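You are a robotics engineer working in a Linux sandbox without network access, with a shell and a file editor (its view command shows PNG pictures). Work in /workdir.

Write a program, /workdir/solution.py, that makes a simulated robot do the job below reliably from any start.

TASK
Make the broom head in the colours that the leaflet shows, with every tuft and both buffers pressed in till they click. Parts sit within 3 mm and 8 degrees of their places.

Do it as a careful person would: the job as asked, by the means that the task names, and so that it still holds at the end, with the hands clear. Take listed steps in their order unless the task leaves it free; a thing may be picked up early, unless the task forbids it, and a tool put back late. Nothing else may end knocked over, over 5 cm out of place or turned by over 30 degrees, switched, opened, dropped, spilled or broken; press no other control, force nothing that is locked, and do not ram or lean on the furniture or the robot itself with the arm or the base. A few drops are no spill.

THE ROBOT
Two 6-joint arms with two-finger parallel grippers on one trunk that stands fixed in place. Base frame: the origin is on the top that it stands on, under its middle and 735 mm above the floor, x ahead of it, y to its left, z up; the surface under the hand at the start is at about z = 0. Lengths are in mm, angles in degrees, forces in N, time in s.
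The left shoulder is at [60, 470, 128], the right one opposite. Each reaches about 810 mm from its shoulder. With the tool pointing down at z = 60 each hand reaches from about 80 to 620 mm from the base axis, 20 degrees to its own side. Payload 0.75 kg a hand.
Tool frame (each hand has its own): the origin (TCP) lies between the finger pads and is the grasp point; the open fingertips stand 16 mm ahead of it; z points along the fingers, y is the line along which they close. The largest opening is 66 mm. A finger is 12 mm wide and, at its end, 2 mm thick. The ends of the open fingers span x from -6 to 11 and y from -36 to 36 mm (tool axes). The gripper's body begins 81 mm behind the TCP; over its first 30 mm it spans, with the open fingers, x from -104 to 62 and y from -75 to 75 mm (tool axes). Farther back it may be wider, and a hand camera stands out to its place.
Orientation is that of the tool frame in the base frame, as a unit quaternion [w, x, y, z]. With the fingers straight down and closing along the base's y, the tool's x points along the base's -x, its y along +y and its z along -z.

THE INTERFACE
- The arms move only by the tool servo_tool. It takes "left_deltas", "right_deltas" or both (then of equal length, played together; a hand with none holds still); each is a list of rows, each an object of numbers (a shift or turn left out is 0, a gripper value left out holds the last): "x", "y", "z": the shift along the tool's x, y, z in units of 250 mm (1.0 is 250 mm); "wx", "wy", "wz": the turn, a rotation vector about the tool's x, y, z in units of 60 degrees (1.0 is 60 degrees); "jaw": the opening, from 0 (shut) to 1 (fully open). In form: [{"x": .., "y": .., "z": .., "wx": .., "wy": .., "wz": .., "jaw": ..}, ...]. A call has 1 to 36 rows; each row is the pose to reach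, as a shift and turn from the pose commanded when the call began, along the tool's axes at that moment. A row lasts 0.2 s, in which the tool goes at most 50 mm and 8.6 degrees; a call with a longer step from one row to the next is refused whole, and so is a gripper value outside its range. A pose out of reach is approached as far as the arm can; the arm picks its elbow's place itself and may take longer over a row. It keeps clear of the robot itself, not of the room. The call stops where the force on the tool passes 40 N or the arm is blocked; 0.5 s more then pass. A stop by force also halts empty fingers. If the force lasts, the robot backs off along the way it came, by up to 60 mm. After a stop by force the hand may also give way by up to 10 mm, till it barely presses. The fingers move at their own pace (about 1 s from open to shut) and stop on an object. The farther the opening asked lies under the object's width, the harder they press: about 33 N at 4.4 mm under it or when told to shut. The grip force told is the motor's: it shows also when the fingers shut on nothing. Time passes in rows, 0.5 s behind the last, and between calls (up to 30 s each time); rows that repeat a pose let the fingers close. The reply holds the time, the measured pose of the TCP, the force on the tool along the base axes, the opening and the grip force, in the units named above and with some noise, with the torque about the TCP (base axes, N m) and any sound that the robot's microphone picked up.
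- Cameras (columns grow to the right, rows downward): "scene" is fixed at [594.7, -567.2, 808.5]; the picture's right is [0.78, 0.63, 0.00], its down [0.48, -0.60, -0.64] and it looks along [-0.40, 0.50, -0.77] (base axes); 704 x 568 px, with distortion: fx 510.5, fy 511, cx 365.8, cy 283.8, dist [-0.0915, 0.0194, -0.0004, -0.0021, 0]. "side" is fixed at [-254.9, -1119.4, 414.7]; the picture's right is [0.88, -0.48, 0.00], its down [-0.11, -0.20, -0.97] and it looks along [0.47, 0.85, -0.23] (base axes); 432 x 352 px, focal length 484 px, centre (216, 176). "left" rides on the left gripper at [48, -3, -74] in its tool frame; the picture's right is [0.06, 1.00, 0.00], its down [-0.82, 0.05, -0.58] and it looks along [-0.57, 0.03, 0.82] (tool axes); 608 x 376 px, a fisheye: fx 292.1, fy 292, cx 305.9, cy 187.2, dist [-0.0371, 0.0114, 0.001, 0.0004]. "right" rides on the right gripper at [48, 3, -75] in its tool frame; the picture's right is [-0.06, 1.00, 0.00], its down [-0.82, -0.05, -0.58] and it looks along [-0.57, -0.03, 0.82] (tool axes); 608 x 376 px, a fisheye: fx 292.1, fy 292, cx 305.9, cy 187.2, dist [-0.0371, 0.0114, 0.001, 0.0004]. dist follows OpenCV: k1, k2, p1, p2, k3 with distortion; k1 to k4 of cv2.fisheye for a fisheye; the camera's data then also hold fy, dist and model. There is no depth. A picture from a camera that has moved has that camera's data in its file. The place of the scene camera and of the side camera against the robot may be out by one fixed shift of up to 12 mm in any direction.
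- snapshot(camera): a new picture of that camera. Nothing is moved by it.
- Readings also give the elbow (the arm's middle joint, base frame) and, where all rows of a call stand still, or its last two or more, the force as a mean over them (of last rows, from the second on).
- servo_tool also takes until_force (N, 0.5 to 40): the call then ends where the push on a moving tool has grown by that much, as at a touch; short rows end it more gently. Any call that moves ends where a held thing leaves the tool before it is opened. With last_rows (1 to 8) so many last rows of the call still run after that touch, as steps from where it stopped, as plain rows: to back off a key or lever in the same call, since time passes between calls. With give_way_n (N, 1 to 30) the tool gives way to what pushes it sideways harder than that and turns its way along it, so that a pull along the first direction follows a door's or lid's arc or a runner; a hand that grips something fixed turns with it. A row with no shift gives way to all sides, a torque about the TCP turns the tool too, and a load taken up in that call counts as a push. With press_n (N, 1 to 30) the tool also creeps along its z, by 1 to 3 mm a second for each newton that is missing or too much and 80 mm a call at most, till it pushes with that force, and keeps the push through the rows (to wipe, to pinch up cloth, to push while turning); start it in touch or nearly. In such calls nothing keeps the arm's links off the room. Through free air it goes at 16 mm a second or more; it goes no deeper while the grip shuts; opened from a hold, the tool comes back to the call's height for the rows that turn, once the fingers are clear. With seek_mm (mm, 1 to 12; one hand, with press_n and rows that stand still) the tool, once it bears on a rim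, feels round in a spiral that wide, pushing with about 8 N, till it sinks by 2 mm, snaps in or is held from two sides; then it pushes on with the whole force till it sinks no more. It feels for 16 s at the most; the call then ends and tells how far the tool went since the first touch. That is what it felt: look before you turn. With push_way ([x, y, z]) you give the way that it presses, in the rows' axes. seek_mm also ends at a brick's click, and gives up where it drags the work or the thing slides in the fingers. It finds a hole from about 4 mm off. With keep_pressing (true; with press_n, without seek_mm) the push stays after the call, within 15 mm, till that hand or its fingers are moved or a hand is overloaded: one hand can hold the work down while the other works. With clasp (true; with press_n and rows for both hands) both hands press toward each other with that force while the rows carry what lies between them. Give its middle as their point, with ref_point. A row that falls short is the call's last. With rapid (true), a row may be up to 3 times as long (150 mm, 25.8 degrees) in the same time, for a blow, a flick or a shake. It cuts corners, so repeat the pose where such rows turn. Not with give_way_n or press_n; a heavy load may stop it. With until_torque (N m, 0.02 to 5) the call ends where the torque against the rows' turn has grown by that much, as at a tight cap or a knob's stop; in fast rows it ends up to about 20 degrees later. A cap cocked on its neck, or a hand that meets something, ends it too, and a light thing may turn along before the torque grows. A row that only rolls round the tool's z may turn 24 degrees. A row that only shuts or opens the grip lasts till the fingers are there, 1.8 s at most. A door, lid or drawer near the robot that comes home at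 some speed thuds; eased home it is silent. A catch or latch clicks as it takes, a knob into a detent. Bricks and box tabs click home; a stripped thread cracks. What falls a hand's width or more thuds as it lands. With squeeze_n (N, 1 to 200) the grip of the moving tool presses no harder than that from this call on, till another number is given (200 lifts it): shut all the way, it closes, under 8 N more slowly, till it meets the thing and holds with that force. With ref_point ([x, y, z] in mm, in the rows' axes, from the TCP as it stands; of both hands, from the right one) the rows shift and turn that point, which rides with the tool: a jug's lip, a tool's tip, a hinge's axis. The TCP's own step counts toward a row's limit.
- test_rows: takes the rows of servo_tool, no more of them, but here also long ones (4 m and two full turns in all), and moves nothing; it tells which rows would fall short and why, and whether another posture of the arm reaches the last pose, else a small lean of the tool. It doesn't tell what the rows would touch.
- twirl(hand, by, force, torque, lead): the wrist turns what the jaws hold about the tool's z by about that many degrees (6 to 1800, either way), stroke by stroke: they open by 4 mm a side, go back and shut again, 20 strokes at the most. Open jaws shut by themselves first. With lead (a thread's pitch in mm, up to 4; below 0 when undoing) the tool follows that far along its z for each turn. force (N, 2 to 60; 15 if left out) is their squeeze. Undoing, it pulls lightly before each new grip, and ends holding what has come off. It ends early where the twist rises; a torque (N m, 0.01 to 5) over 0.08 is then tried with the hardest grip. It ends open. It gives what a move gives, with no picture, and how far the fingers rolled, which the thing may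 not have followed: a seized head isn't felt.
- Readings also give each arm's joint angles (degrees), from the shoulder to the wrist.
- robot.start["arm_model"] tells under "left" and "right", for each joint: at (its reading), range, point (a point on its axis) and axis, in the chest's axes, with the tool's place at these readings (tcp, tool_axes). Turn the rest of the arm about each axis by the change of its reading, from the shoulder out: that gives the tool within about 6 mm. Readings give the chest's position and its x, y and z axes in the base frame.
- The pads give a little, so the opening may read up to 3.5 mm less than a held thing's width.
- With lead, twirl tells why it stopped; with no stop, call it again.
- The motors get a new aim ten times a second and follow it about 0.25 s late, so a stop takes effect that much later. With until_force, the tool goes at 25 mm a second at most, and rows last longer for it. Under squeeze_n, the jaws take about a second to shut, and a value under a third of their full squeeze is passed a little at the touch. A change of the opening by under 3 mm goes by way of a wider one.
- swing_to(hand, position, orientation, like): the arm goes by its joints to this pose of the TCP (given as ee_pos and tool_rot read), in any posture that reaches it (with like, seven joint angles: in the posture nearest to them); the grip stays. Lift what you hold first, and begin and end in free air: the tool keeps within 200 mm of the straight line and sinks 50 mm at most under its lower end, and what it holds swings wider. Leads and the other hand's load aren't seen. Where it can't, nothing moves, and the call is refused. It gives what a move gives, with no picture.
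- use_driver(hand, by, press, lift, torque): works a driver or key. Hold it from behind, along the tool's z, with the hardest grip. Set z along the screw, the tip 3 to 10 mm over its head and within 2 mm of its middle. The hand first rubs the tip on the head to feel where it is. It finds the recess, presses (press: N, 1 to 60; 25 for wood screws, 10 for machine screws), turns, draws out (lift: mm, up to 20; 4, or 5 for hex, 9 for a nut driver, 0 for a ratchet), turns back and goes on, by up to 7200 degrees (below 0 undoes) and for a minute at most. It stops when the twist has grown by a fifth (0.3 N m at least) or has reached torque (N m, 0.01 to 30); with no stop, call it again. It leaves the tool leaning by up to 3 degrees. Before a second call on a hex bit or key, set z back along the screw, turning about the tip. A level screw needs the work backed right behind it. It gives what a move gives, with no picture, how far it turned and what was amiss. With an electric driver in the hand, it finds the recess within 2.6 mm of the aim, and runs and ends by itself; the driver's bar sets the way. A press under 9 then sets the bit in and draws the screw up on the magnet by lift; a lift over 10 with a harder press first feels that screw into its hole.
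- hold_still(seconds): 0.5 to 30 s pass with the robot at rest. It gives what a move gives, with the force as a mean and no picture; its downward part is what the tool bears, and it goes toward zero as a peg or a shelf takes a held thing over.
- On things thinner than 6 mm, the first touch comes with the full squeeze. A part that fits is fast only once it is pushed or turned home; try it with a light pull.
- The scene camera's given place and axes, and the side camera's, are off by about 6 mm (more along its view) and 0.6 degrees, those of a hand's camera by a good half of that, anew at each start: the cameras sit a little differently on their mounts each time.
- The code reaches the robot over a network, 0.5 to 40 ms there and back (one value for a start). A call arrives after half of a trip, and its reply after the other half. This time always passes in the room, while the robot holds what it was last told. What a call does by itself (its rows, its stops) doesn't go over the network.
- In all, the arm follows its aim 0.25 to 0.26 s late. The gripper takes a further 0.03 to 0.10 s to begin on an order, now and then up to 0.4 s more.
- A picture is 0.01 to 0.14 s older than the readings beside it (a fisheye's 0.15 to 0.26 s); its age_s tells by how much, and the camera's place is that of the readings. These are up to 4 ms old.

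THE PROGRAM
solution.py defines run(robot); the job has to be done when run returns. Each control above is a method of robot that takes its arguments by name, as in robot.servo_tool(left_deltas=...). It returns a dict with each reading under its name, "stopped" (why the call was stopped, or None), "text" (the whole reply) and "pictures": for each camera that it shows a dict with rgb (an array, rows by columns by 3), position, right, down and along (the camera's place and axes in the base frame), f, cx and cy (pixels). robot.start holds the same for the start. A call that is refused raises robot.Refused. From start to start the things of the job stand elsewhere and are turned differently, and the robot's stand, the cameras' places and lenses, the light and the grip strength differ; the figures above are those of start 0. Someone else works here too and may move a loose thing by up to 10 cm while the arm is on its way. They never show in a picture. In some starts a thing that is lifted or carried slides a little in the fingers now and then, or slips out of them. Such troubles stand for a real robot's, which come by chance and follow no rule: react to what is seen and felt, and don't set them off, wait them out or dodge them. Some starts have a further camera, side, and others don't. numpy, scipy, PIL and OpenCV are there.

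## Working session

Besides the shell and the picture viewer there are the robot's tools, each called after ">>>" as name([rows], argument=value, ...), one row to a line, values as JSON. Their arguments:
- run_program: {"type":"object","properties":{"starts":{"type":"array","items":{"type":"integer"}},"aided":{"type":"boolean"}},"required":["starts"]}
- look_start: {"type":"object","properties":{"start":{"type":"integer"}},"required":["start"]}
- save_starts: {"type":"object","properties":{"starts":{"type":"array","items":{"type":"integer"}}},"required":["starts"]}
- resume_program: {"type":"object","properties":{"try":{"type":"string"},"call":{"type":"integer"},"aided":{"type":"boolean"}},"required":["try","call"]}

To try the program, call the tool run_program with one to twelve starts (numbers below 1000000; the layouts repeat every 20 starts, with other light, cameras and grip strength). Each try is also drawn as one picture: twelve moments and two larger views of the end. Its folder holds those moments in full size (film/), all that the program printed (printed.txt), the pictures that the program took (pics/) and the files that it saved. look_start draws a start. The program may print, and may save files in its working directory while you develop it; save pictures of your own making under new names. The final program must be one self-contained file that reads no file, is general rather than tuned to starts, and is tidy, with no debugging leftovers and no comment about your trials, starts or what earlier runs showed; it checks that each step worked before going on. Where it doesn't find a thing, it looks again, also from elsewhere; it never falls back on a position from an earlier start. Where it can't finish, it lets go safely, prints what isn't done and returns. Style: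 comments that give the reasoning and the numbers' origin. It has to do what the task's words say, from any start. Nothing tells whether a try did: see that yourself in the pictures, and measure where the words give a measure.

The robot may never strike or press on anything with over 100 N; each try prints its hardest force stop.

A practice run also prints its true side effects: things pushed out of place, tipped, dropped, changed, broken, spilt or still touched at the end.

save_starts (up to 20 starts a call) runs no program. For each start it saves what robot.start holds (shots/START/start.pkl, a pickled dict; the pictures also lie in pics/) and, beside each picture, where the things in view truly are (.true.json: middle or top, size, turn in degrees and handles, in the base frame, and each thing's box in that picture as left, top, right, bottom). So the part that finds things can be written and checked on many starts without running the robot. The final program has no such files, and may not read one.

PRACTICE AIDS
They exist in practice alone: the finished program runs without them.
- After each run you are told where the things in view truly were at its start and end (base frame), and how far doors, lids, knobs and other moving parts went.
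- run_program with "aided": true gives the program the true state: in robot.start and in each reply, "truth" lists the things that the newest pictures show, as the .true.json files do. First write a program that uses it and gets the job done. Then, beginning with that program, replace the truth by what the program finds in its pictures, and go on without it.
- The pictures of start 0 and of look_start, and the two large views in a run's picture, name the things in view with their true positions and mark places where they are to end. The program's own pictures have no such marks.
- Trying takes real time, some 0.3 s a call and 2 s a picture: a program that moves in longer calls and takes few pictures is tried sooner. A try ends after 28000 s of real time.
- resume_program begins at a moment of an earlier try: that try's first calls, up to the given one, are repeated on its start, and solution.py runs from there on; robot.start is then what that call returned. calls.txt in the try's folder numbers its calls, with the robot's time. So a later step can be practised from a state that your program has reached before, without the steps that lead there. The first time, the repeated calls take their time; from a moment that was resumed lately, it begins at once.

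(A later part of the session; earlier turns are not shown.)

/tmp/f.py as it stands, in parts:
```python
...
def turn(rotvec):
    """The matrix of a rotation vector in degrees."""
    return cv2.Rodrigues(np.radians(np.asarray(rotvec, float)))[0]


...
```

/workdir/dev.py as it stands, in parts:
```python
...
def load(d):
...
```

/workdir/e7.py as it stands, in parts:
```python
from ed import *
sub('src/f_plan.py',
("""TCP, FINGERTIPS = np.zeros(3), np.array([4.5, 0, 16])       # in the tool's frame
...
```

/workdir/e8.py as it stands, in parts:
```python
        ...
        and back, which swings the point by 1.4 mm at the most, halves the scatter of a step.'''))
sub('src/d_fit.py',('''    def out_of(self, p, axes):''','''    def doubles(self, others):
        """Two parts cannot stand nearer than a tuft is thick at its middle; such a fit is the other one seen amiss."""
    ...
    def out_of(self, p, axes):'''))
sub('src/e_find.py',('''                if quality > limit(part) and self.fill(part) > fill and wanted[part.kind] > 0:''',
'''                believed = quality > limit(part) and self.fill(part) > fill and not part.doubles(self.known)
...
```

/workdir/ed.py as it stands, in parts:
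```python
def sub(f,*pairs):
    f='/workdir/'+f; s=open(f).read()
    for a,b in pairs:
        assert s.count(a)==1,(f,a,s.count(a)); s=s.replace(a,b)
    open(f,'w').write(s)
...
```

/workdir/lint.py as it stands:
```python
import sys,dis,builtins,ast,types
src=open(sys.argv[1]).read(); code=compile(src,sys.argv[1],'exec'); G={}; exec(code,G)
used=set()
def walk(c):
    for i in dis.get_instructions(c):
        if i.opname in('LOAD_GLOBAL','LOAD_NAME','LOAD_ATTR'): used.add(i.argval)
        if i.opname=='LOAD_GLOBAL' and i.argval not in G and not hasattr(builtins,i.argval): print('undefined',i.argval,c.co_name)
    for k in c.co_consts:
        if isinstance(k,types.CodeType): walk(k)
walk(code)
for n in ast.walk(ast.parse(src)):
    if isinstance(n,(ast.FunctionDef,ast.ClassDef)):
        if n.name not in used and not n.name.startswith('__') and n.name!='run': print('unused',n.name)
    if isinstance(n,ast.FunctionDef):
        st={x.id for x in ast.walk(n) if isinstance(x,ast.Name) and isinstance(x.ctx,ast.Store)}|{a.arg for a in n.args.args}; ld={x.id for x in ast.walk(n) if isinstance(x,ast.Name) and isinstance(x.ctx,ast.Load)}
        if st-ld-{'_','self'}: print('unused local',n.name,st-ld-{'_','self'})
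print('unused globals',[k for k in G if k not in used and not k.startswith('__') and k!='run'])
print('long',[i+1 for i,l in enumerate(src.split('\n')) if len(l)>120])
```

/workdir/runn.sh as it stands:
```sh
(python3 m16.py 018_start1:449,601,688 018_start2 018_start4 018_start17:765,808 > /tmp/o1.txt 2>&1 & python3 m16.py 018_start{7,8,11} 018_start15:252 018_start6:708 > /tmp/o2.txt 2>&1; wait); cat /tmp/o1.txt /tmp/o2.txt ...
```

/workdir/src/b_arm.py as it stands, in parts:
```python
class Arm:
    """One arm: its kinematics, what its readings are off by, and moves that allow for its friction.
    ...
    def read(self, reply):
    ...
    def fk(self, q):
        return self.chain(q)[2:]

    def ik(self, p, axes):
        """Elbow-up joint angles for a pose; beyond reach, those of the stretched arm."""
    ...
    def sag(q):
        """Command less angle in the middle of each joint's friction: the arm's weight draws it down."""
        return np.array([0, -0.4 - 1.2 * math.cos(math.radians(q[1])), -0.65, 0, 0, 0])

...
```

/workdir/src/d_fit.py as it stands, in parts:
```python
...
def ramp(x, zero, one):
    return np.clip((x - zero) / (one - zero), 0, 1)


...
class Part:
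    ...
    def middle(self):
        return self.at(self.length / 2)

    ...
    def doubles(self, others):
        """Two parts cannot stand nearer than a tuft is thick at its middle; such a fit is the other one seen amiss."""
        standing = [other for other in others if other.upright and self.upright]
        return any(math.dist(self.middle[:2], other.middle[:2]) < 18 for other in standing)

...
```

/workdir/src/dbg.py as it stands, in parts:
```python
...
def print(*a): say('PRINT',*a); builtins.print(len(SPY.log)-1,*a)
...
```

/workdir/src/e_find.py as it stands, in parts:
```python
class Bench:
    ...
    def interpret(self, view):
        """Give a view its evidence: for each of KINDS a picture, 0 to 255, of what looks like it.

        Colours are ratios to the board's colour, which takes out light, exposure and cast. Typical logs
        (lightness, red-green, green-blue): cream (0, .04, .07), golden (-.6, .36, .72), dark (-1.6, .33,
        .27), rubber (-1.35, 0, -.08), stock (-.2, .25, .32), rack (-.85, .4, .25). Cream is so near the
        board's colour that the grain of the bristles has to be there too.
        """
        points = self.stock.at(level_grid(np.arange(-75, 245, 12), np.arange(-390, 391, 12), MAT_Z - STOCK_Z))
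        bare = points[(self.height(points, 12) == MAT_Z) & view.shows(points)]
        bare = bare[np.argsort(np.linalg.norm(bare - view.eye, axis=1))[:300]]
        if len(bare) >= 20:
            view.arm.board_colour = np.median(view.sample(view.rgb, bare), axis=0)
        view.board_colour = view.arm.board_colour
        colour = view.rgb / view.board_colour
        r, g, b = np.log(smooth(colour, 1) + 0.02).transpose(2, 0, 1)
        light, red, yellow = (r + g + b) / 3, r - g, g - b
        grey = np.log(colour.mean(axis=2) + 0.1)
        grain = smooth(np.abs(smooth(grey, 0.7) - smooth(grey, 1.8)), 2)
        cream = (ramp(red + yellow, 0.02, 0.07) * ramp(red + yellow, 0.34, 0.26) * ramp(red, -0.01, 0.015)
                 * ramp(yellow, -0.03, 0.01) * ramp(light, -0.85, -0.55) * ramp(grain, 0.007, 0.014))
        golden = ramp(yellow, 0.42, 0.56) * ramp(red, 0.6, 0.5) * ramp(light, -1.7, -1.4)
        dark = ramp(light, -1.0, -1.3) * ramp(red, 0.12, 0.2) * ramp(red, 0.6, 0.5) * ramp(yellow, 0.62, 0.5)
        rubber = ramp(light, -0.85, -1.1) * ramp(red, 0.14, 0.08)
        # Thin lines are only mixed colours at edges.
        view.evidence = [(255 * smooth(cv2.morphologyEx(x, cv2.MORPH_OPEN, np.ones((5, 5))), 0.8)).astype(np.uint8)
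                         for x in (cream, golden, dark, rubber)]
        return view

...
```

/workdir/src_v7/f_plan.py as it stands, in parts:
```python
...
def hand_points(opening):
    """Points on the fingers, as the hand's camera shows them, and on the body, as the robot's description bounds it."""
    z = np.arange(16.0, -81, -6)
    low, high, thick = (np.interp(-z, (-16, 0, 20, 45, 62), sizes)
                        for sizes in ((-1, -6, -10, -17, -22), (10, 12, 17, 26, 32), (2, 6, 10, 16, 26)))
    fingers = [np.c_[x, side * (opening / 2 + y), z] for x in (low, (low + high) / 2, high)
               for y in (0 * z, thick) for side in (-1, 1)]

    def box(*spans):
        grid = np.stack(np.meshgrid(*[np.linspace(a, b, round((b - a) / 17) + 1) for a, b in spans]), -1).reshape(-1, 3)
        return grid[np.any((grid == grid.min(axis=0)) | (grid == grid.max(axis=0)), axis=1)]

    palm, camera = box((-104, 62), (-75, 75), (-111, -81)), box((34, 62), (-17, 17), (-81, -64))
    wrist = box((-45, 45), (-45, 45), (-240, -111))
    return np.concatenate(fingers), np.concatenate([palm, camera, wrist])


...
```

```bash
cd /workdir; cat > e9.py <<'E'
from ed import *
sub('src/e_find.py',('''        dark = ramp(light, -1.0, -1.3) * ramp(red, 0.12, 0.2) * ramp(red, 0.6, 0.5) * ramp(yellow, 0.62, 0.5)''',
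'''        matte = light + red + yellow        # a sheen takes as much from the colour as it adds to the lightness
        dark = ramp(matte, -0.45, -0.7) * ramp(red, 0.12, 0.2) * ramp(red, 0.6, 0.5) * ramp(yellow, 0.62, 0.5)'''))
sub('src/f_plan.py',('''    fingers = [np.c_[x, side * (opening / 2 + y), z] for x in (low, (low + high) / 2, high)''',
'''    fingers = [np.c_[x, side * (opening / 2 + y), z] for x in np.linspace(low, high, 5)'''))
E
python e9.py; cat r3.py; (python m16.py 030_start{74,56,60,68,53} > /tmp/o1.txt 2>&1 & python m16.py 029_start{63,68,72} 030_start{62,63,57,69,51} > /tmp/o2.txt 2>&1; wait); cat /tmp/o1.txt /tmp/o2.txt | sed 's/ 14 views//; s/_start//' | cut -c1-130 | grep -v "^  ok [cg]"
```

```text
# makeshift coverage for fallen tufts round the stock, for several slacks
from k2 import *
import sys
rng=np.random.default_rng(int(sys.argv[1])); N=int(sys.argv[2])
runs=['026_start59','026_start60','026_start51','026_start55','026_start58','026_start54']
jobs={r:job_at(r,200) for r in runs}
def mk(self, part, others, arms, slack):
    best = Move(np.inf)
    for grasp in Grasp.makeshift(part.kind):
        for arm in arms:
            poses = self.untried(self.poses(arm, grasp.held, part, 45, 45))
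            cost, pose = self.roomiest(poses, grasp.opening, others + [part], slack, best.cost - grasp.risk)
            best = min(best, Move(cost + grasp.risk, part, arm, grasp, pose), key=first)
    return best if best.pose else None
n_=0
while n_<N:
    r=runs[rng.integers(len(runs))]; j=jobs[r]; B=j.bench
    order=[s for k in KINDS[:3] for s in rng.permutation(np.array([s for s in j.seats if s.kind==k],object))]
    n=rng.integers(5,14); placed=order[:n]
    mid=B.stock.at([rng.uniform(-100,80),rng.uniform(-160,160),0]); 
    f,a=B.laid_down(mid[None],np.array([rng.choice([1.57,-1.57])+rng.normal()*.4]))
    p=Part(order[n].kind,f[0],a[0])
    if B.among(placed).clearances(p.kind,f,a).min()<-1 or B.unrest(p.kind,f,a)[0]>.02 or B.distance_to_uprights(p.at([0,40,80])).min()<12: continue
    n_+=1; j.planner.shunned=[]; t=time.time()
    m=j.planner.makeshift(p,list(placed),j.arms)
    if m and m.cost<20: print('ok',flush=True); continue
    m2=j.planner.shove(p,list(placed),j.arms)
    print(r[-2:],n,B.stock.place[:2].round(),B.stock.local(p.middle).round()+[0,0,36],p.axis,m and round(m.cost),m2 and (round(m2.cost),(B.stock.local(m2.pose[0]+m2.pose[1]@FINGERTIPS).round()+[0,0,36]).tolist(),m2.pose[1][:,2].round(1).tolist()),'%.0fs'%(time.time()-t),flush=True)
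03074:214 17s true 1 of 1 bad 0 phantoms [(0.52, 'crea'), (0.49, 'crea'), (0.43, 'crea')]
03074:1063 7s true 1 of 1 bad 0 phantoms [(0.22, 'dark')]
  ok dark q0.84 f0.81 d0.5 tilt 73/72 z29
03074:1213 9s true 1 of 1 bad 1 phantoms [(0.38, 'dark'), (0.37, 'dark'), (0.37, 'dark')]
  MISSED dark b [ 314. -214.   29.] tilt72 cands(q,f,d,tilt) []
03056:216 28s true 2 of 2 bad 2 phantoms [(0.58, 'crea'), (0.52, 'dark'), (0.47, 'dark')]
  FALSE dark q0.52 f0.65 mid[ 244. -178.   71.] tilt21 d269
  MISSED dark b [ 313. -431.   10.] tilt86 cands(q,f,d,tilt) []
03056:305 21s true 3 of 3 bad 1 phantoms [(0.61, 'crea'), (0.58, 'crea'), (0.5, 'crea')]
  MISSED dark b [ 313. -431.   10.] tilt86 cands(q,f,d,tilt) []
03056:615 33s true 4 of 4 bad 3 phantoms [(0.62, 'crea'), (0.56, 'crea'), (0.54, 'crea')]
  FALSE cream q0.62 f0.20 mid[501. 138.  34.] tilt36 d209
  MISSED cream  [297. 180.  48.] tilt55 cands(q,f,d,tilt) [(0.42, 0.58, 24, 0), (0.7, 0.38, 7, 70)]
  MISSED dark b [ 313. -431.   10.] tilt86 cands(q,f,d,tilt) []
03060:293 13s true 1 of 1 bad 0 phantoms [(0.6, 'crea'), (0.55, 'crea'), (0.52, 'crea')]
03060:424 3s true 1 of 1 bad 0 phantoms [(0.72, 'crea'), (0.69, 'crea')]
03060:733 13s true 1 of 1 bad 2 phantoms [(0.62, 'dark'), (0.59, 'dark'), (0.48, 'dark')]
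  FALSE dark q0.62 f0.58 mid[321. 160.  71.] tilt21 d435
  MISSED dark b [ 315. -274.   68.] tilt0 cands(q,f,d,tilt) [(0.6, 0.91, 16, 0), (0.81, 0.88, 9, 3), (0.84, 0.84, 5, 8), (0.5, 0.6
03060:925 8s true 1 of 1 bad 1 phantoms [(0.39, 'dark'), (0.38, 'dark'), (0.37, 'dark')]
  MISSED dark b [ 315. -274.   68.] tilt0 cands(q,f,d,tilt) []
03068:221 25s true 2 of 2 bad 0 phantoms [(0.6, 'crea'), (0.58, 'dark'), (0.55, 'crea')]
  ok dark q0.99 f0.78 d1.1 tilt 86/86 z10
03068:353 17s true 3 of 3 bad 0 phantoms [(0.61, 'crea'), (0.6, 'crea'), (0.6, 'crea')]
  ok dark q0.97 f0.70 d1.1 tilt 85/86 z10
03068:476 36s true 4 of 4 bad 0 phantoms [(0.63, 'crea'), (0.62, 'dark'), (0.62, 'crea')]
  ok dark q1.01 f0.81 d1.0 tilt 86/86 z10
03068:1041 17s true 3 of 3 bad 1 phantoms [(0.54, 'dark'), (0.44, 'gold'), (0.37, 'dark')]
  ok dark q0.93 f0.88 d0.9 tilt 86/86 z22
  MISSED dark b [506. 342.  10.] tilt86 cands(q,f,d,tilt) []
03053:549 2s true 1 of 1 bad 0 phantoms [(0.48, 'dark'), (0.35, 'dark')]
03053:716 10s true 1 of 1 bad 0 phantoms [(0.64, 'dark'), (0.44, 'dark'), (0.41, 'dark')]
  ok dark q1.10 f0.92 d1.9 tilt 93/97 z29
02963:593 13s true 2 of 2 bad 0 phantoms [(0.54, 'dark'), (0.53, 'dark'), (0.42, 'dark')]
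  ok dark q1.02 f0.92 d0.9 tilt 86/86 z22
  ok dark q0.89 f0.94 d2.4 tilt 71/70 z38
02963:803 13s true 2 of 2 bad 0 phantoms [(0.59, 'dark'), (0.51, 'dark'), (0.39, 'dark')]
  ok dark q1.04 f0.92 d1.0 tilt 85/86 z22
  ok dark q0.96 f0.90 d1.1 tilt 85/86 z22
02963:1069 2s true 1 of 1 bad 0 phantoms []
02968:276 24s true 2 of 2 bad 0 phantoms [(0.8, 'crea'), (0.6, 'crea'), (0.58, 'dark')]
  ok dark q0.99 f0.81 d1.1 tilt 86/86 z10
02968:402 19s true 2 of 2 bad 0 phantoms [(0.8, 'crea'), (0.8, 'crea'), (0.66, 'crea')]
  ok dark q1.02 f0.73 d1.4 tilt 85/86 z10
02968:1118 17s true 1 of 1 bad 0 phantoms [(0.39, 'dark'), (0.38, 'dark'), (0.36, 'dark')]
  ok dark q0.77 f0.92 d0.9 tilt 86/85 z34
02972:299 19s true 2 of 2 bad 0 phantoms [(0.62, 'dark'), (0.57, 'crea'), (0.48, 'crea')]
  ok dark q1.03 f0.83 d1.4 tilt 83/86 z22
02972:447 18s true 2 of 2 bad 0 phantoms [(0.52, 'crea'), (0.49, 'crea'), (0.47, 'crea')]
  ok dark q1.06 f0.85 d1.1 tilt 85/86 z22
02972:668 8s true 2 of 2 bad 0 phantoms [(0.58, 'dark'), (0.5, 'dark'), (0.21, 'dark')]
  ok dark q0.87 f0.60 d1.9 tilt 84/86 z22
03062:211 21s true 3 of 3 bad 3 phantoms [(0.68, 'crea'), (0.56, 'crea'), (0.49, 'crea')]
  FALSE cream q0.68 f0.21 mid[231.  66. 116.] tilt112 d83
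  MISSED cream  [327. 454.  25.] tilt58 cands(q,f,d,tilt) [(0.39, 0.21, 28, 0)]
  MISSED golden [ 508. -304.   10.] tilt86 cands(q,f,d,tilt) []
03062:334 19s true 4 of 3 bad 4 phantoms [(0.55, 'crea'), (0.55, 'crea'), (0.53, 'crea')]
  FALSE cream q0.82 f0.37 mid[327. 457.  10.] tilt86 d15 ttilt58
  MISSED cream  [327. 454.  25.] tilt58 cands(q,f,d,tilt) [(1.0, 0.16, 2, 53), (0.76, 0.33, 15, 88), (1.0, 0.16, 2, 53), (0.82, 0.
  MISSED golden [ 508. -304.   10.] tilt86 cands(q,f,d,tilt) []
  MISSED dark b [ 362. -109.   33.] tilt86 cands(q,f,d,tilt) []
03062:545 26s true 3 of 3 bad 0 phantoms [(0.76, 'crea'), (0.76, 'crea'), (0.62, 'crea')]
  ok dark q0.77 f0.91 d1.1 tilt 86/86 z33
03063:236 26s true 2 of 2 bad 2 phantoms [(0.66, 'crea'), (0.51, 'gold'), (0.51, 'gold')]
  FALSE golden q0.51 f0.29 mid[306. -29.  33.] tilt83 d357
  MISSED golden [ 298. -385.   10.] tilt86 cands(q,f,d,tilt) []
03063:588 8s true 1 of 1 bad 0 phantoms [(0.58, 'gold'), (0.28, 'gold')]
03063:815 3s true 1 of 1 bad 0 phantoms [(0.3, 'dark'), (0.21, 'dark')]
03057:181 18s true 2 of 2 bad 2 phantoms [(0.48, 'crea'), (0.46, 'crea'), (0.46, 'crea')]
  FALSE cream q0.81 f0.59 mid[381. 396.  16.] tilt94 d11 ttilt64
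  MISSED cream  [380. 397.  27.] tilt64 cands(q,f,d,tilt) [(0.48, 0.65, 26, 0), (0.75, 0.6, 11, 94), (0.75, 0.6, 11, 94), (0.75, 0
03057:651 4s true 1 of 1 bad 0 phantoms []
03057:901 2s true 1 of 1 bad 0 phantoms [(0.41, 'buff'), (0.35, 'buff'), (0.32, 'buff')]
03069:188 14s true 1 of 1 bad 0 phantoms [(0.53, 'crea'), (0.46, 'crea'), (0.46, 'crea')]
03051:439 2s true 1 of 1 bad 0 phantoms [(0.31, 'gold')]
03051:695 8s true 1 of 1 bad 0 phantoms [(0.69, 'dark'), (0.53, 'dark'), (0.39, 'dark')]
  ok dark q0.81 f0.89 d1.0 tilt 85/86 z34
```

```bash
cd /workdir; cat > e10.py <<'E'
from ed import *
sub('src/d_fit.py',('''        """Two parts cannot stand nearer than a tuft is thick at its middle; such a fit is the other one seen amiss."""
        standing = [other for other in others if other.upright and self.upright]
        return any(math.dist(self.middle[:2], other.middle[:2]) < 18 for other in standing)''',
'''        """Two tufts cannot stand nearer than one is thick at its middle; such a fit is the other one seen amiss."""
        return any(all(part.is_tuft and part.upright for part in (self, other))
                   and math.dist(self.middle[:2], other.middle[:2]) < 18 for other in others)'''))
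E
python e10.py; cat > u2.py <<'E'
import pickle,numpy as np,glob,sys
for f in sorted(glob.glob('/workdir/src/[a-z]_*.py')): exec(compile(open(f).read(),f,'exec'))
np.set_printoptions(suppress=True,linewidth=170,precision=2)
R_=[]
for path in sorted(glob.glob('runs/02[469]_*/log.pkl')+glob.glob('runs/030_*/log.pkl')):
    L,K=pickle.load(open(path,'rb'))
    class R: start=L[0][2]
    for name in('left','right'):
        a=Arm(R,name); cmd=a.read_pose; C={}; Q={}
        for i,(n,k,r) in enumerate(L):
            if name+'_ee_pos' not in r: continue
            a.read(r)
            if n=='swing_to' and k['hand']==name:
                w,x,y,z=k['orientation']; cmd=np.array(k['position']),Rotation.from_quat([x,y,z,w]).as_matrix()
            elif name+'_deltas' in k:
                row=k[name+'_deltas'][-1]; cmd=cmd[0]+cmd[1]@np.array([row['x'],row['y'],row['z']])*250,cmd[1]@turn(np.array([row['wx'],row['wy'],row['wz']])*60)
            C[i]=a.ik(*cmd); Q[i]=a.q
        for i,t,k in K:
            if t=='lower' and k['arm']==name and len(k['T'])>3:
                j=k['n0']; R_.append(dict(run=path[5:16],i=i,free=k['free'],q=np.array([Q[j+m] for m in range(len(k['T']))]),c=np.array([C[j+m] for m in range(len(k['T']))]),T=k['T']))
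pickle.dump(R_,open('/tmp/low.pkl','wb'))
E
python u2.py; cat > u3.py <<'E'
import pickle,numpy as np
np.set_printoptions(suppress=True,linewidth=170,precision=2)
R=pickle.load(open('/tmp/low.pkl','rb')); print(len(R))
lead=np.array([(r['c']-r['q'])[:4] for r in R]); dq=np.array([np.diff(r['q'],axis=0)[:3] for r in R]); dc=np.array([np.diff(r['c'],axis=0)[:3] for r in R]); q=np.array([r['q'][0] for r in R])
for j in (1,2,4):
    print('joint',j,'lead after hover, step1..3 mean',lead[:,:,j].mean(0),'sd',lead[:,:,j].std(0),'corr(0,1),(1,2),(2,3)',[round(np.corrcoef(lead[:,m,j],lead[:,m+1,j])[0,1],2) for m in range(3)],'dq',dq[:,:,j].mean(0),dq[:,:,j].std(0),'dc',dc[:,:,j].mean(0),dc[:,:,j].std(0))
for lo,hi in((-100,-75),(-75,-60),(-60,-45),(-45,-20)):
    m=(q[:,1]>lo)&(q[:,1]<=hi); print(lo,hi,m.sum(),'q3 lead',lead[m,:,2].mean(0),lead[m,:,2].std(0),'dq3',dq[m,:,2].mean(0),dq[m,:,2].std(0),'dq2',dq[m,:,1].mean(0),dq[m,:,1].std(0))
for r in R:
    if r['run']=='030_start68' and r['i'] in(917,940,954,868): print(r['i'],'lead3',(r['c']-r['q'])[:5,2],'dc3',np.diff(r['c'],axis=0)[:4,2],'dq3',np.diff(r['q'],axis=0)[:4,2],'lead5',(r['c']-r['q'])[:5,4],'dq5',np.diff(r['q'],axis=0)[:4,4])
E
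python u3.py
```

```text
1721
joint 1 lead after hover, step1..3 mean [-0.29 -0.45 -0.49 -0.52] sd [0.29 0.26 0.25 0.25] corr(0,1),(1,2),(2,3) [np.float64(0.89), np.float64(0.94), np.float64(0.96)] dq [0.15 0.04 0.02] [0.13 0.09 0.07] dc [0. 0. 0.] [0.03 0.02 0.01]
joint 2 lead after hover, step1..3 mean [-0.33 -0.12 -0.12 -0.12] sd [0.43 0.23 0.23 0.22] corr(0,1),(1,2),(2,3) [np.float64(0.36), np.float64(0.6), np.float64(0.62)] dq [0.58 0.56 0.53] [0.36 0.22 0.19] dc [0.79 0.55 0.54] [0.58 0.18 0.14]
joint 4 lead after hover, step1..3 mean [-0.04 -0.1  -0.1  -0.1 ] sd [0.25 0.2  0.21 0.21] corr(0,1),(1,2),(2,3) [np.float64(0.39), np.float64(0.41), np.float64(0.44)] dq [-0.97 -0.82 -0.8 ] [0.53 0.34 0.29] dc [-1.03 -0.81 -0.8 ] [0.57 0.3  0.25]
-100 -75 482 q3 lead [-0.35 -0.08 -0.09 -0.08] [0.44 0.18 0.16 0.17] dq3 [0.62 0.58 0.55] [0.47 0.22 0.18] dq2 [0.17 0.05 0.03] [0.13 0.09 0.07]
-75 -60 659 q3 lead [-0.4  -0.1  -0.09 -0.09] [0.45 0.2  0.2  0.21] dq3 [0.57 0.54 0.53] [0.32 0.19 0.17] dq2 [0.14 0.05 0.02] [0.12 0.08 0.06]
-60 -45 395 q3 lead [-0.25 -0.16 -0.18 -0.17] [0.31 0.22 0.23 0.21] dq3 [0.55 0.55 0.51] [0.22 0.2  0.18] dq2 [0.15 0.04 0.03] [0.12 0.08 0.07]
-45 -20 178 q3 lead [-0.23 -0.22 -0.21 -0.22] [0.55 0.4  0.4  0.35] dq3 [0.59 0.56 0.52] [0.44 0.32 0.27] dq2 [0.15 0.03 0.02] [0.17 0.11 0.1 ]
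868 lead3 [-1.1  -0.89 -1.05 -0.75 -0.81] dc3 [1.54 0.99 0.86 0.44] dq3 [1.34 1.16 0.56 0.49] lead5 [0.13 0.08 0.29 0.28 0.39] dq5 [-1.76 -1.92 -1.3  -0.71]
917 lead3 [-2.06 -2.32 -1.63 -1.67 -1.86] dc3 [2.52 1.84 1.14 0.9 ] dq3 [2.78 1.15 1.18 1.08] lead5 [0.62 0.87 0.26 0.85 1.15] dq5 [-2.37 -1.71 -1.59 -1.17]
940 lead3 [-1.51 -1.82 -1.45 -1.24 -1.24] dc3 [2.07 1.7  0.95 0.73] dq3 [2.39 1.33 0.74 0.73] lead5 [0.17 0.38 0.57 0.76 1.39] dq5 [-2.01 -2.6  -1.2  -0.7 ]
954 lead3 [-1.62 -1.36 -1.25 -1.03 -0.46] dc3 [2.23 1.53 0.96 0.66] dq3 [1.98 1.42 0.73 0.09] lead5 [0.62 0.25 0.66 0.95 0.63] dq5 [-1.84 -2.78 -1.4  -0.13]
```

```bash
cd /workdir; cat >> u3.py <<'E'
print()
for j,s in((2,1),(4,-1)):
    e=np.percentile(lead[:,0,j],[0,.5,1.5,4,10,20,35,50,65,80,90,96,99,100])
    for lo,hi in zip(e,e[1:]):
        m=(lead[:,0,j]>=lo)&(lead[:,0,j]<=hi)&(s*dq[:,0,j]>.1)
        if m.any(): print(j,'%.2f..%.2f'%(lo,hi),m.sum(),'lead0 %.2f'%lead[m,0,j].mean(),'lead1',lead[m,1,j].mean().round(2),lead[m,1,j].std().round(2),'lead3',lead[m,3,j].mean().round(2))
runs=sorted({r['run'] for r in R})
print([(x[1:3]+x[-2:],round(float(np.mean([l[1:,2].mean() for l,r in zip(lead,R) if r['run']==x])),2),round(float(np.std([l[1:,2].mean() for l,r in zip(lead,R) if r['run']==x])),2)) for x in runs])
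E
python u3.py | tail -28
```

```text
2 -2.06..-1.48 9 lead0 -1.65 lead1 -1.03 0.72 lead3 -0.73
2 -1.48..-1.33 17 lead0 -1.40 lead1 -0.24 0.16 lead3 -0.24
2 -1.33..-1.19 43 lead0 -1.25 lead1 -0.24 0.28 lead3 -0.17
2 -1.19..-1.04 102 lead0 -1.11 lead1 -0.15 0.2 lead3 -0.14
2 -1.04..-0.67 169 lead0 -0.87 lead1 -0.16 0.23 lead3 -0.17
2 -0.67..-0.38 254 lead0 -0.49 lead1 -0.22 0.2 lead3 -0.2
2 -0.38..-0.25 257 lead0 -0.31 lead1 -0.17 0.18 lead3 -0.15
2 -0.25..-0.13 253 lead0 -0.19 lead1 -0.11 0.15 lead3 -0.12
2 -0.13..-0.01 256 lead0 -0.08 lead1 -0.09 0.17 lead3 -0.09
2 -0.01..0.11 168 lead0 0.04 lead1 -0.04 0.16 lead3 -0.07
2 0.11..0.28 95 lead0 0.18 lead1 0.02 0.18 lead3 -0.02
2 0.28..0.61 44 lead0 0.40 lead1 0.05 0.17 lead3 0.0
2 0.61..1.46 11 lead0 0.83 lead1 0.09 0.33 lead3 0.18
4 -1.43..-0.80 5 lead0 -1.11 lead1 -0.72 0.25 lead3 -0.56
4 -0.80..-0.65 14 lead0 -0.70 lead1 -0.29 0.12 lead3 -0.28
4 -0.65..-0.46 41 lead0 -0.55 lead1 -0.23 0.21 lead3 -0.27
4 -0.46..-0.35 99 lead0 -0.40 lead1 -0.21 0.18 lead3 -0.18
4 -0.35..-0.24 166 lead0 -0.29 lead1 -0.16 0.18 lead3 -0.17
4 -0.24..-0.12 253 lead0 -0.18 lead1 -0.12 0.18 lead3 -0.11
4 -0.12..-0.03 259 lead0 -0.07 lead1 -0.13 0.18 lead3 -0.11
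4 -0.03..0.06 256 lead0 0.01 lead1 -0.09 0.19 lead3 -0.09
4 0.06..0.16 258 lead0 0.10 lead1 -0.05 0.17 lead3 -0.07
4 0.16..0.25 172 lead0 0.20 lead1 -0.02 0.19 lead3 -0.04
4 0.25..0.36 104 lead0 0.30 lead1 -0.02 0.2 lead3 -0.01
4 0.36..0.54 51 lead0 0.41 lead1 0.02 0.17 lead3 0.02
4 0.54..0.81 18 lead0 0.66 lead1 0.16 0.26 lead3 0.2
[('2420', -0.21, 0.13), ('2422', -0.09, 0.12), ('2423', -0.09, 0.14), ('2424', -0.18, 0.12), ('2425', -0.13, 0.11), ('2433', -0.09, 0.22), ('2437', -0.03, 0.27), ('2651', 0.07, 0.18), ('2652', -0.13, 0.16), ('2653', -0.09, 0.14), ('2654', -0.18, 0.19), ('2655', -0.24, 0.22), ('2656', 0.04, 0.18), ('2657', -0.16, 0.12), ('2658', -0.12, 0.22), ('2659', -0.24, 0.14), ('2660', -0.25, 0.22), ('2661', -0.04, 0.27), ('2662', -0.11, 0.12), ('2963', -0.06, 0.14), ('2964', 0.02, 0.25), ('2965', -0.07, 0.14), ('2966', -0.1, 0.11), ('2967', -0.18, 0.13), ('2968', -0.14, 0.15), ('2969', -0.08, 0.11), ('2970', -0.15, 0.19), ('2971', -0.18, 0.15), ('2972', -0.18, 0.16), ('2973', -0.11, 0.15), ('2974', -0.18, 0.15), ('3051', -0.16, 0.18), ('3053', -0.15, 0.08), ('3056', -0.16, 0.14), ('3057', -0.18, 0.13), ('3060', -0.08, 0.27), ('3062', -0.16, 0.12), ('3063', -0.07, 0.15), ('3064', -0.1, 0.18), ('3068', -0.22, 0.37), ('3069', -0.13, 0.14), ('3071', -0.08, 0.2), ('3074', -0.14, 0.18)]
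```

```bash
cd /workdir; cat > u4.py <<'E'
import pickle,numpy as np
np.set_printoptions(suppress=True,linewidth=170,precision=2)
R=pickle.load(open('/tmp/low.pkl','rb'))
for r in sorted(R,key=lambda r:(r['c']-r['q'])[1:4,2].mean())[:16]: print(r['run'],r['i'],round(r['free']),r['q'][0].round(),'lead',(r['c']-r['q'])[0],(r['c']-r['q'])[1:4].mean(0),r['T'][0].round(1),r['T'][1].round(1))
print()
for r in R:
    if r['run'].endswith('68') and r['q'][0,1]>-62 and r['q'][0,0]>0: print(r['run'],r['i'],round(r['free']),r['q'][0].round(),(r['c']-r['q'])[1:4].mean(0))
E
python u4.py
```

```text
030_start68 917 15 [ 75. -33.  31.   9.  73. -12.] lead [-0.46 -1.16 -2.06  0.28  0.62 -0.23] [-0.35 -0.66 -1.87  0.31  0.66 -0.4 ] [-2.  -3.1 26.5] [ 0.9 -5.2 12.5]
030_start68 940 15 [ 71. -35.  36.  11.  64. -17.] lead [-0.34  0.24 -1.51  0.5   0.17 -0.3 ] [-0.27  0.32 -1.5   0.05  0.57 -0.25] [-0.3 -3.5 30.1] [-0.2 -5.6 16.6]
030_start68 954 15 [ 71. -39.  46.  14.  54. -21.] lead [ 0.17  0.17 -1.62  0.28  0.62 -0.3 ] [ 0.08  0.09 -1.21  0.06  0.62 -0.2 ] [ 0.9 -2.9 28.5] [-0.8 -4.7 14.8]
026_start60 757 15 [ 76. -33.  30. -14.  98. 124.] lead [ 0.17 -1.95 -0.93 -0.77  0.3   0.33] [ 0.04 -1.62 -1.04 -0.82  0.39 -0.47] [-4.1 -1.  24.3] [-3.5  0.3 19.3]
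030_start68 893 15 [ 77. -61.  77.  -7.  64.  40.] lead [ 0.16  0.15 -1.25  0.06  0.37  0.45] [-0.01  0.01 -1.03  0.27  0.16 -0.66] [ 0.9 -4.2 26.2] [-2.3 -3.8 18.5]
030_start68 968 15 [ 70. -41.  50.  18.  49. -25.] lead [-0.42  0.3  -2.01 -0.1   0.8   0.26] [-0.39  0.1  -0.96  0.12  0.36 -0.48] [-2.2 -3.1 27.5] [-1.  -5.1 14.8]
026_start55 579 15 [ 76. -39.  41.   7.  76. -11.] lead [ 0.23 -0.5  -1.25 -0.07  0.18 -0.05] [ 0.07 -0.69 -0.94 -0.02  0.18 -0.22] [-1.5 -3.9 23.9] [-1.5 -3.2 12.6]
030_start68 868 15 [ 66. -59.  73.   9.  66. -23.] lead [-0.33  0.2  -1.1   0.24  0.13 -0.43] [-0.22 -0.01 -0.9   0.24  0.21 -0.37] [-1.1 -3.5 27.6] [-0.6 -3.8 19.3]
026_start54 215 15 [ 66. -49.  58.  -0.  67.   7.] lead [-0.09  0.38 -1.57  0.15  0.7  -0.3 ] [-0.09 -0.24 -0.75  0.08 -0.01 -0.63] [-1.4 -3.3 29.3] [-2.  -2.9 18.5]
029_start68 905 15 [ 75. -32.  28.   9.  75. -11.] lead [-0.24 -1.9   0.08  0.19 -0.55 -0.68] [-0.2  -1.85 -0.75  0.12 -0.03 -0.37] [ 0.2 -1.5 30.8] [-0.6 -2.8 25.2]
026_start60 700 15 [ 65. -40.  43.   6.  80. -23.] lead [ 0.02 -0.54 -0.61 -0.61  0.11 -0.14] [ 0.01 -0.7  -0.75 -0.55  0.08 -0.07] [-2.5 -0.8 27.1] [-2.8 -1.  20.3]
030_start51 210 15 [-73. -41.  43.   3.  74.  -0.] lead [-0.26 -0.45 -0.29  0.06 -0.15 -0.36] [-0.23 -0.63 -0.7   0.06  0.16 -0.24] [-0.2  0.3 29.3] [-0.4  1.8 22.1]
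026_start61 424 15 [ 67. -44.  47.   4.  74. -27.] lead [ 0.03 -0.32 -0.88  0.05  0.21 -0.18] [ 0.04 -0.48 -0.68  0.04  0.17 -0.32] [-1.6 -1.6 27.1] [-0.4 -1.7 20.2]
026_start58 873 0 [ 60. -31.  39.   1.  75. -15.] lead [-0.09 -0.6  -0.15  0.14 -0.46 -0.16] [-0.08 -0.63 -0.68 -0.07  0.17 -0.4 ] [-0.7 -0.6 11.6] [-0.3 -1.5  6.3]
030_start60 217 15 [-71. -36.  33.  -2.  85.   3.] lead [-0.04 -2.37 -0.07 -0.13 -0.28  0.12] [-0.03 -1.91 -0.66  0.04  0.15 -0.43] [ 1.5  1.4 24.8] [-0.4  0.3 23.3]
030_start71 533 15 [-70. -48.  56.  -3.  70.  21.] lead [ 0.35 -0.38 -0.39 -0.25  0.08  0.32] [ 0.23 -0.43 -0.63 -0.02  0.34 -0.54] [-0.4 -0.2 28.4] [ 1.4  0.5 24.2]

029_start68 151 15 [ 68. -50.  59.   7.  72. -19.] [-0.32 -0.54 -0.36  0.27  0.02 -0.65]
029_start68 836 15 [ 66. -58.  71.   8.  68. -22.] [-0.32 -0.66 -0.24  0.14 -0.02 -0.6 ]
029_start68 868 15 [ 76. -61.  77.  -6.  65.  39.] [-0.11 -0.68 -0.06  0.06 -0.2  -0.46]
029_start68 881 0 [ 30. -60.  83.  23.  60. -66.] [-0.22 -0.41 -0.28  0.21 -0.06 -0.44]
029_start68 905 15 [ 75. -32.  28.   9.  75. -11.] [-0.2  -1.85 -0.75  0.12 -0.03 -0.37]
029_start68 919 0 [ 50. -55.  76. -26.  55.  70.] [ 0.14 -0.53 -0.13 -0.22 -0.25 -0.39]
029_start68 937 15 [ 71. -35.  35.  12.  65. -18.] [-0.13 -0.81 -0.42  0.01  0.03 -0.24]
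029_start68 1198 0 [ 47. -38.  53.  11.  60. -28.] [ 0.31 -0.63 -0.21 -0.02 -0.1  -0.67]
030_start68 149 15 [ 68. -50.  60.   8.  71. -20.] [ 0.26 -0.55 -0.25 -0.   -0.25 -0.25]
030_start68 868 15 [ 66. -59.  73.   9.  66. -23.] [-0.22 -0.01 -0.9   0.24  0.21 -0.37]
030_start68 893 15 [ 77. -61.  77.  -7.  64.  40.] [-0.01  0.01 -1.03  0.27  0.16 -0.66]
030_start68 917 15 [ 75. -33.  31.   9.  73. -12.] [-0.35 -0.66 -1.87  0.31  0.66 -0.4 ]
030_start68 940 15 [ 71. -35.  36.  11.  64. -17.] [-0.27  0.32 -1.5   0.05  0.57 -0.25]
030_start68 954 15 [ 71. -39.  46.  14.  54. -21.] [ 0.08  0.09 -1.21  0.06  0.62 -0.2 ]
030_start68 968 15 [ 70. -41.  50.  18.  49. -25.] [-0.39  0.1  -0.96  0.12  0.36 -0.48]
030_start68 1194 0 [ 55. -53.  70.   3.  61.  -1.] [-0.29 -0.59 -0.32  0.1  -0.04 -0.36]
030_start68 1261 0 [ 86. -56.  96. -23.  83. -28.] [-0.18 -0.5   0.07 -0.15 -0.14 -0.6 ]
030_start68 1427 0 [ 47. -37.  52.  11.  61. -28.] [ 0.12 -0.96  0.15  0.33 -0.57 -0.74]
```

```bash
cd /workdir; cat > u5.py <<'E'
import pickle,numpy as np,glob,sys,re
from collections import Counter
for f in sorted(glob.glob('/workdir/src/[a-z]_*.py')): exec(compile(open(f).read(),f,'exec'))
np.set_printoptions(suppress=True,linewidth=170,precision=1)
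def track(path,name):
    L,K=pickle.load(open(path,'rb'))
    class R: start=L[0][2]
    a=Arm(R,name); cmd=a.read_pose
    for i,(n,k,r) in enumerate(L):
        if name+'_ee_pos' not in r: continue
        a.read(r); P=[]
        if n=='swing_to' and k['hand']==name:
            w,x,y,z=k['orientation']; cmd=np.array(k['position']),Rotation.from_quat([x,y,z,w]).as_matrix()
        elif name+'_deltas' in k:
            P=[(cmd[0]+cmd[1]@np.array([row['x'],row['y'],row['z']])*250,cmd[1]@turn(np.array([row['wx'],row['wy'],row['wz']])*60)) for row in k[name+'_deltas']]; cmd=P[-1]
        else: continue
        yield i,n,r,a,cmd,P
if __name__=='__main__':
    for i,n,r,a,cmd,P in track('runs/030_start68/log.pkl','right'):
        if 560<i<900 and len(P)!=2:
            qc=a.ik(*cmd); e=a.read_pose[0]-a.fk(qc-a.sag(qc))[0]
            Q=np.array([a.ik(*p) for p in P]) if P else np.zeros((1,6))
            print(i,n,len(P),a.read_pose[0].round(),'err',e,'min q3',Q[:,2].min().round(),'q5',Q[:,4].min().round(),Q[:,4].max().round(),[k for k in r if not k.startswith(('left','right','chest')) and k not in('text','pictures','truth','time_s','stopped','stops so far')])
E
python u5.py | cut -c1-200
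```

```text
843 servo_tool 23 [ 256. -318.  140.] err [ 2.  -2.2  3.6] min q3 90.0 q5 70.0 100.0 []
846 servo_tool 4 [ 253. -303.  141.] err [-0.9 -4.1 -0.7] min q3 116.0 q5 69.0 71.0 []
847 servo_tool 6 [ 252. -304.   94.] err [ 2.5 -2.2  4.6] min q3 116.0 q5 60.0 69.0 []
851 servo_tool 3 [ 252. -302.   83.] err [ 3.5 -1.9  2.7] min q3 124.0 q5 57.0 57.0 []
852 servo_tool 15 [226. -17. 189.] err [-2.9 -4.8  1.9] min q3 64.0 q5 63.0 79.0 []
855 servo_tool 5 [229. -18. 139.] err [-3.  -1.5  7.6] min q3 63.0 q5 66.0 76.0 []
858 servo_tool 4 [231. -17. 122.] err [-2.5 -0.7  7.8] min q3 71.0 q5 66.0 67.0 []
871 servo_tool 3 [232. -16.  92.] err [ 0.6 -0.1  2. ] min q3 79.0 q5 57.0 57.0 []
872 servo_tool 3 [232. -18. 139.] err [-0.8 -3.8 -9.5] min q3 72.0 q5 61.0 65.0 []
873 servo_tool 11 [ 259. -266.  142.] err [ 1.4  0.8 -0.4] min q3 73.0 q5 63.0 67.0 []
876 servo_tool 4 [ 254. -249.  141.] err [-1.1 -4.1 -0.3] min q3 110.0 q5 66.0 67.0 []
877 servo_tool 6 [ 254. -250.   93.] err [ 2.1 -1.1  4.4] min q3 110.0 q5 58.0 66.0 []
880 servo_tool 3 [ 254. -249.   84.] err [ 2.3 -0.2  3.5] min q3 118.0 q5 55.0 55.0 []
881 servo_tool 21 [188. -18. 188.] err [-0.1 -4.4  2.3] min q3 67.0 q5 60.0 76.0 []
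884 servo_tool 5 [189. -20. 138.] err [-2.2 -0.9  7.7] min q3 67.0 q5 65.0 75.0 []
887 servo_tool 4 [192. -19. 118.] err [ 1.1 -1.8  6.1] min q3 75.0 q5 65.0 66.0 []
896 servo_tool 3 [190. -20.  89.] err [-0.4 -0.9  0.8] min q3 82.0 q5 56.0 56.0 []
897 servo_tool 3 [189. -23. 139.] err [-0.7 -4.9 -7.4] min q3 76.0 q5 61.0 65.0 []
898 servo_tool 21 [ 423. -209.  142.] err [-3.3 -1.5  2.4] min q3 77.0 q5 60.0 66.0 []
```

```bash
cd /workdir && cat mk.sh && ls && wc -l src/*.py && cat src/[a-z]_*.py > /tmp/f.py && python lint.py /tmp/f.py
```

```text
#!/bin/bash
cat src/[a-z]_*.py "$@" > solution.py
cam.py
cfg.py
dev.py
e1.py
e10.py
e2.py
e3.py
e4.py
e5.py
e6.py
e7.py
e8.py
e9.py
e_cal.py
ed.py
f1.py
f2.py
final_v5.py
final_v6.py
g1.py
g2.py
g3.py
g4.py
g5.py
g6.py
h1.py
h2.py
h3.py
h4.py
h5.py
h6.py
j1.py
j2.py
j3.py
j4.py
j5.py
j6.py
j7.py
j8.py
k1.py
k2.py
k3.py
k4.py
kin.py
lint.py
load_cfg.py
m1.py
m10.py
m11.py
m12.py
m13.py
m14.py
m15.py
m16.py
m2.py
m3.py
m4.py
m5.py
m6.py
m7.py
m7g.py
m8.py
m9.py
mk.sh
mont.py
n1.py
n2.py
n3.py
n4.py
n5.py
n6.py
n7.py
n8.py
n9.py
p1.py
p2.py
p3.py
pics
q1.py
q2.py
q3.py
r1.py
r2.py
r3.py
r4.py
recal.py
runm.sh
runn.sh
runs
s1.py
s2.sh
shots
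solution.py
src
src_v1
src_v2
src_v3
src_v4
src_v5
src_v6
src_v7
start0
state0.pkl
t1.py
t2.py
t5.py
t6.py
t7.py
t8.py
t9.py
u1.py
u2.py
u3.py
u4.py
u5.py
v
x1.py
x2.py
x3.py
x4.py
x5.py
xlib.py
    81 src/a_head.py
   242 src/b_arm.py
   235 src/c_view.py
   218 src/d_fit.py
   124 src/dbg.py
   341 src/e_find.py
   254 src/f_plan.py
   449 src/g_job.py
    46 src/spy.py
  1990 total
unused score
unused score
unused box
unused misfit
unused candidates
unused take
unused hand_passes
unused room
unused way
unused best_leg
unused still_there
unused globals []
long []
```

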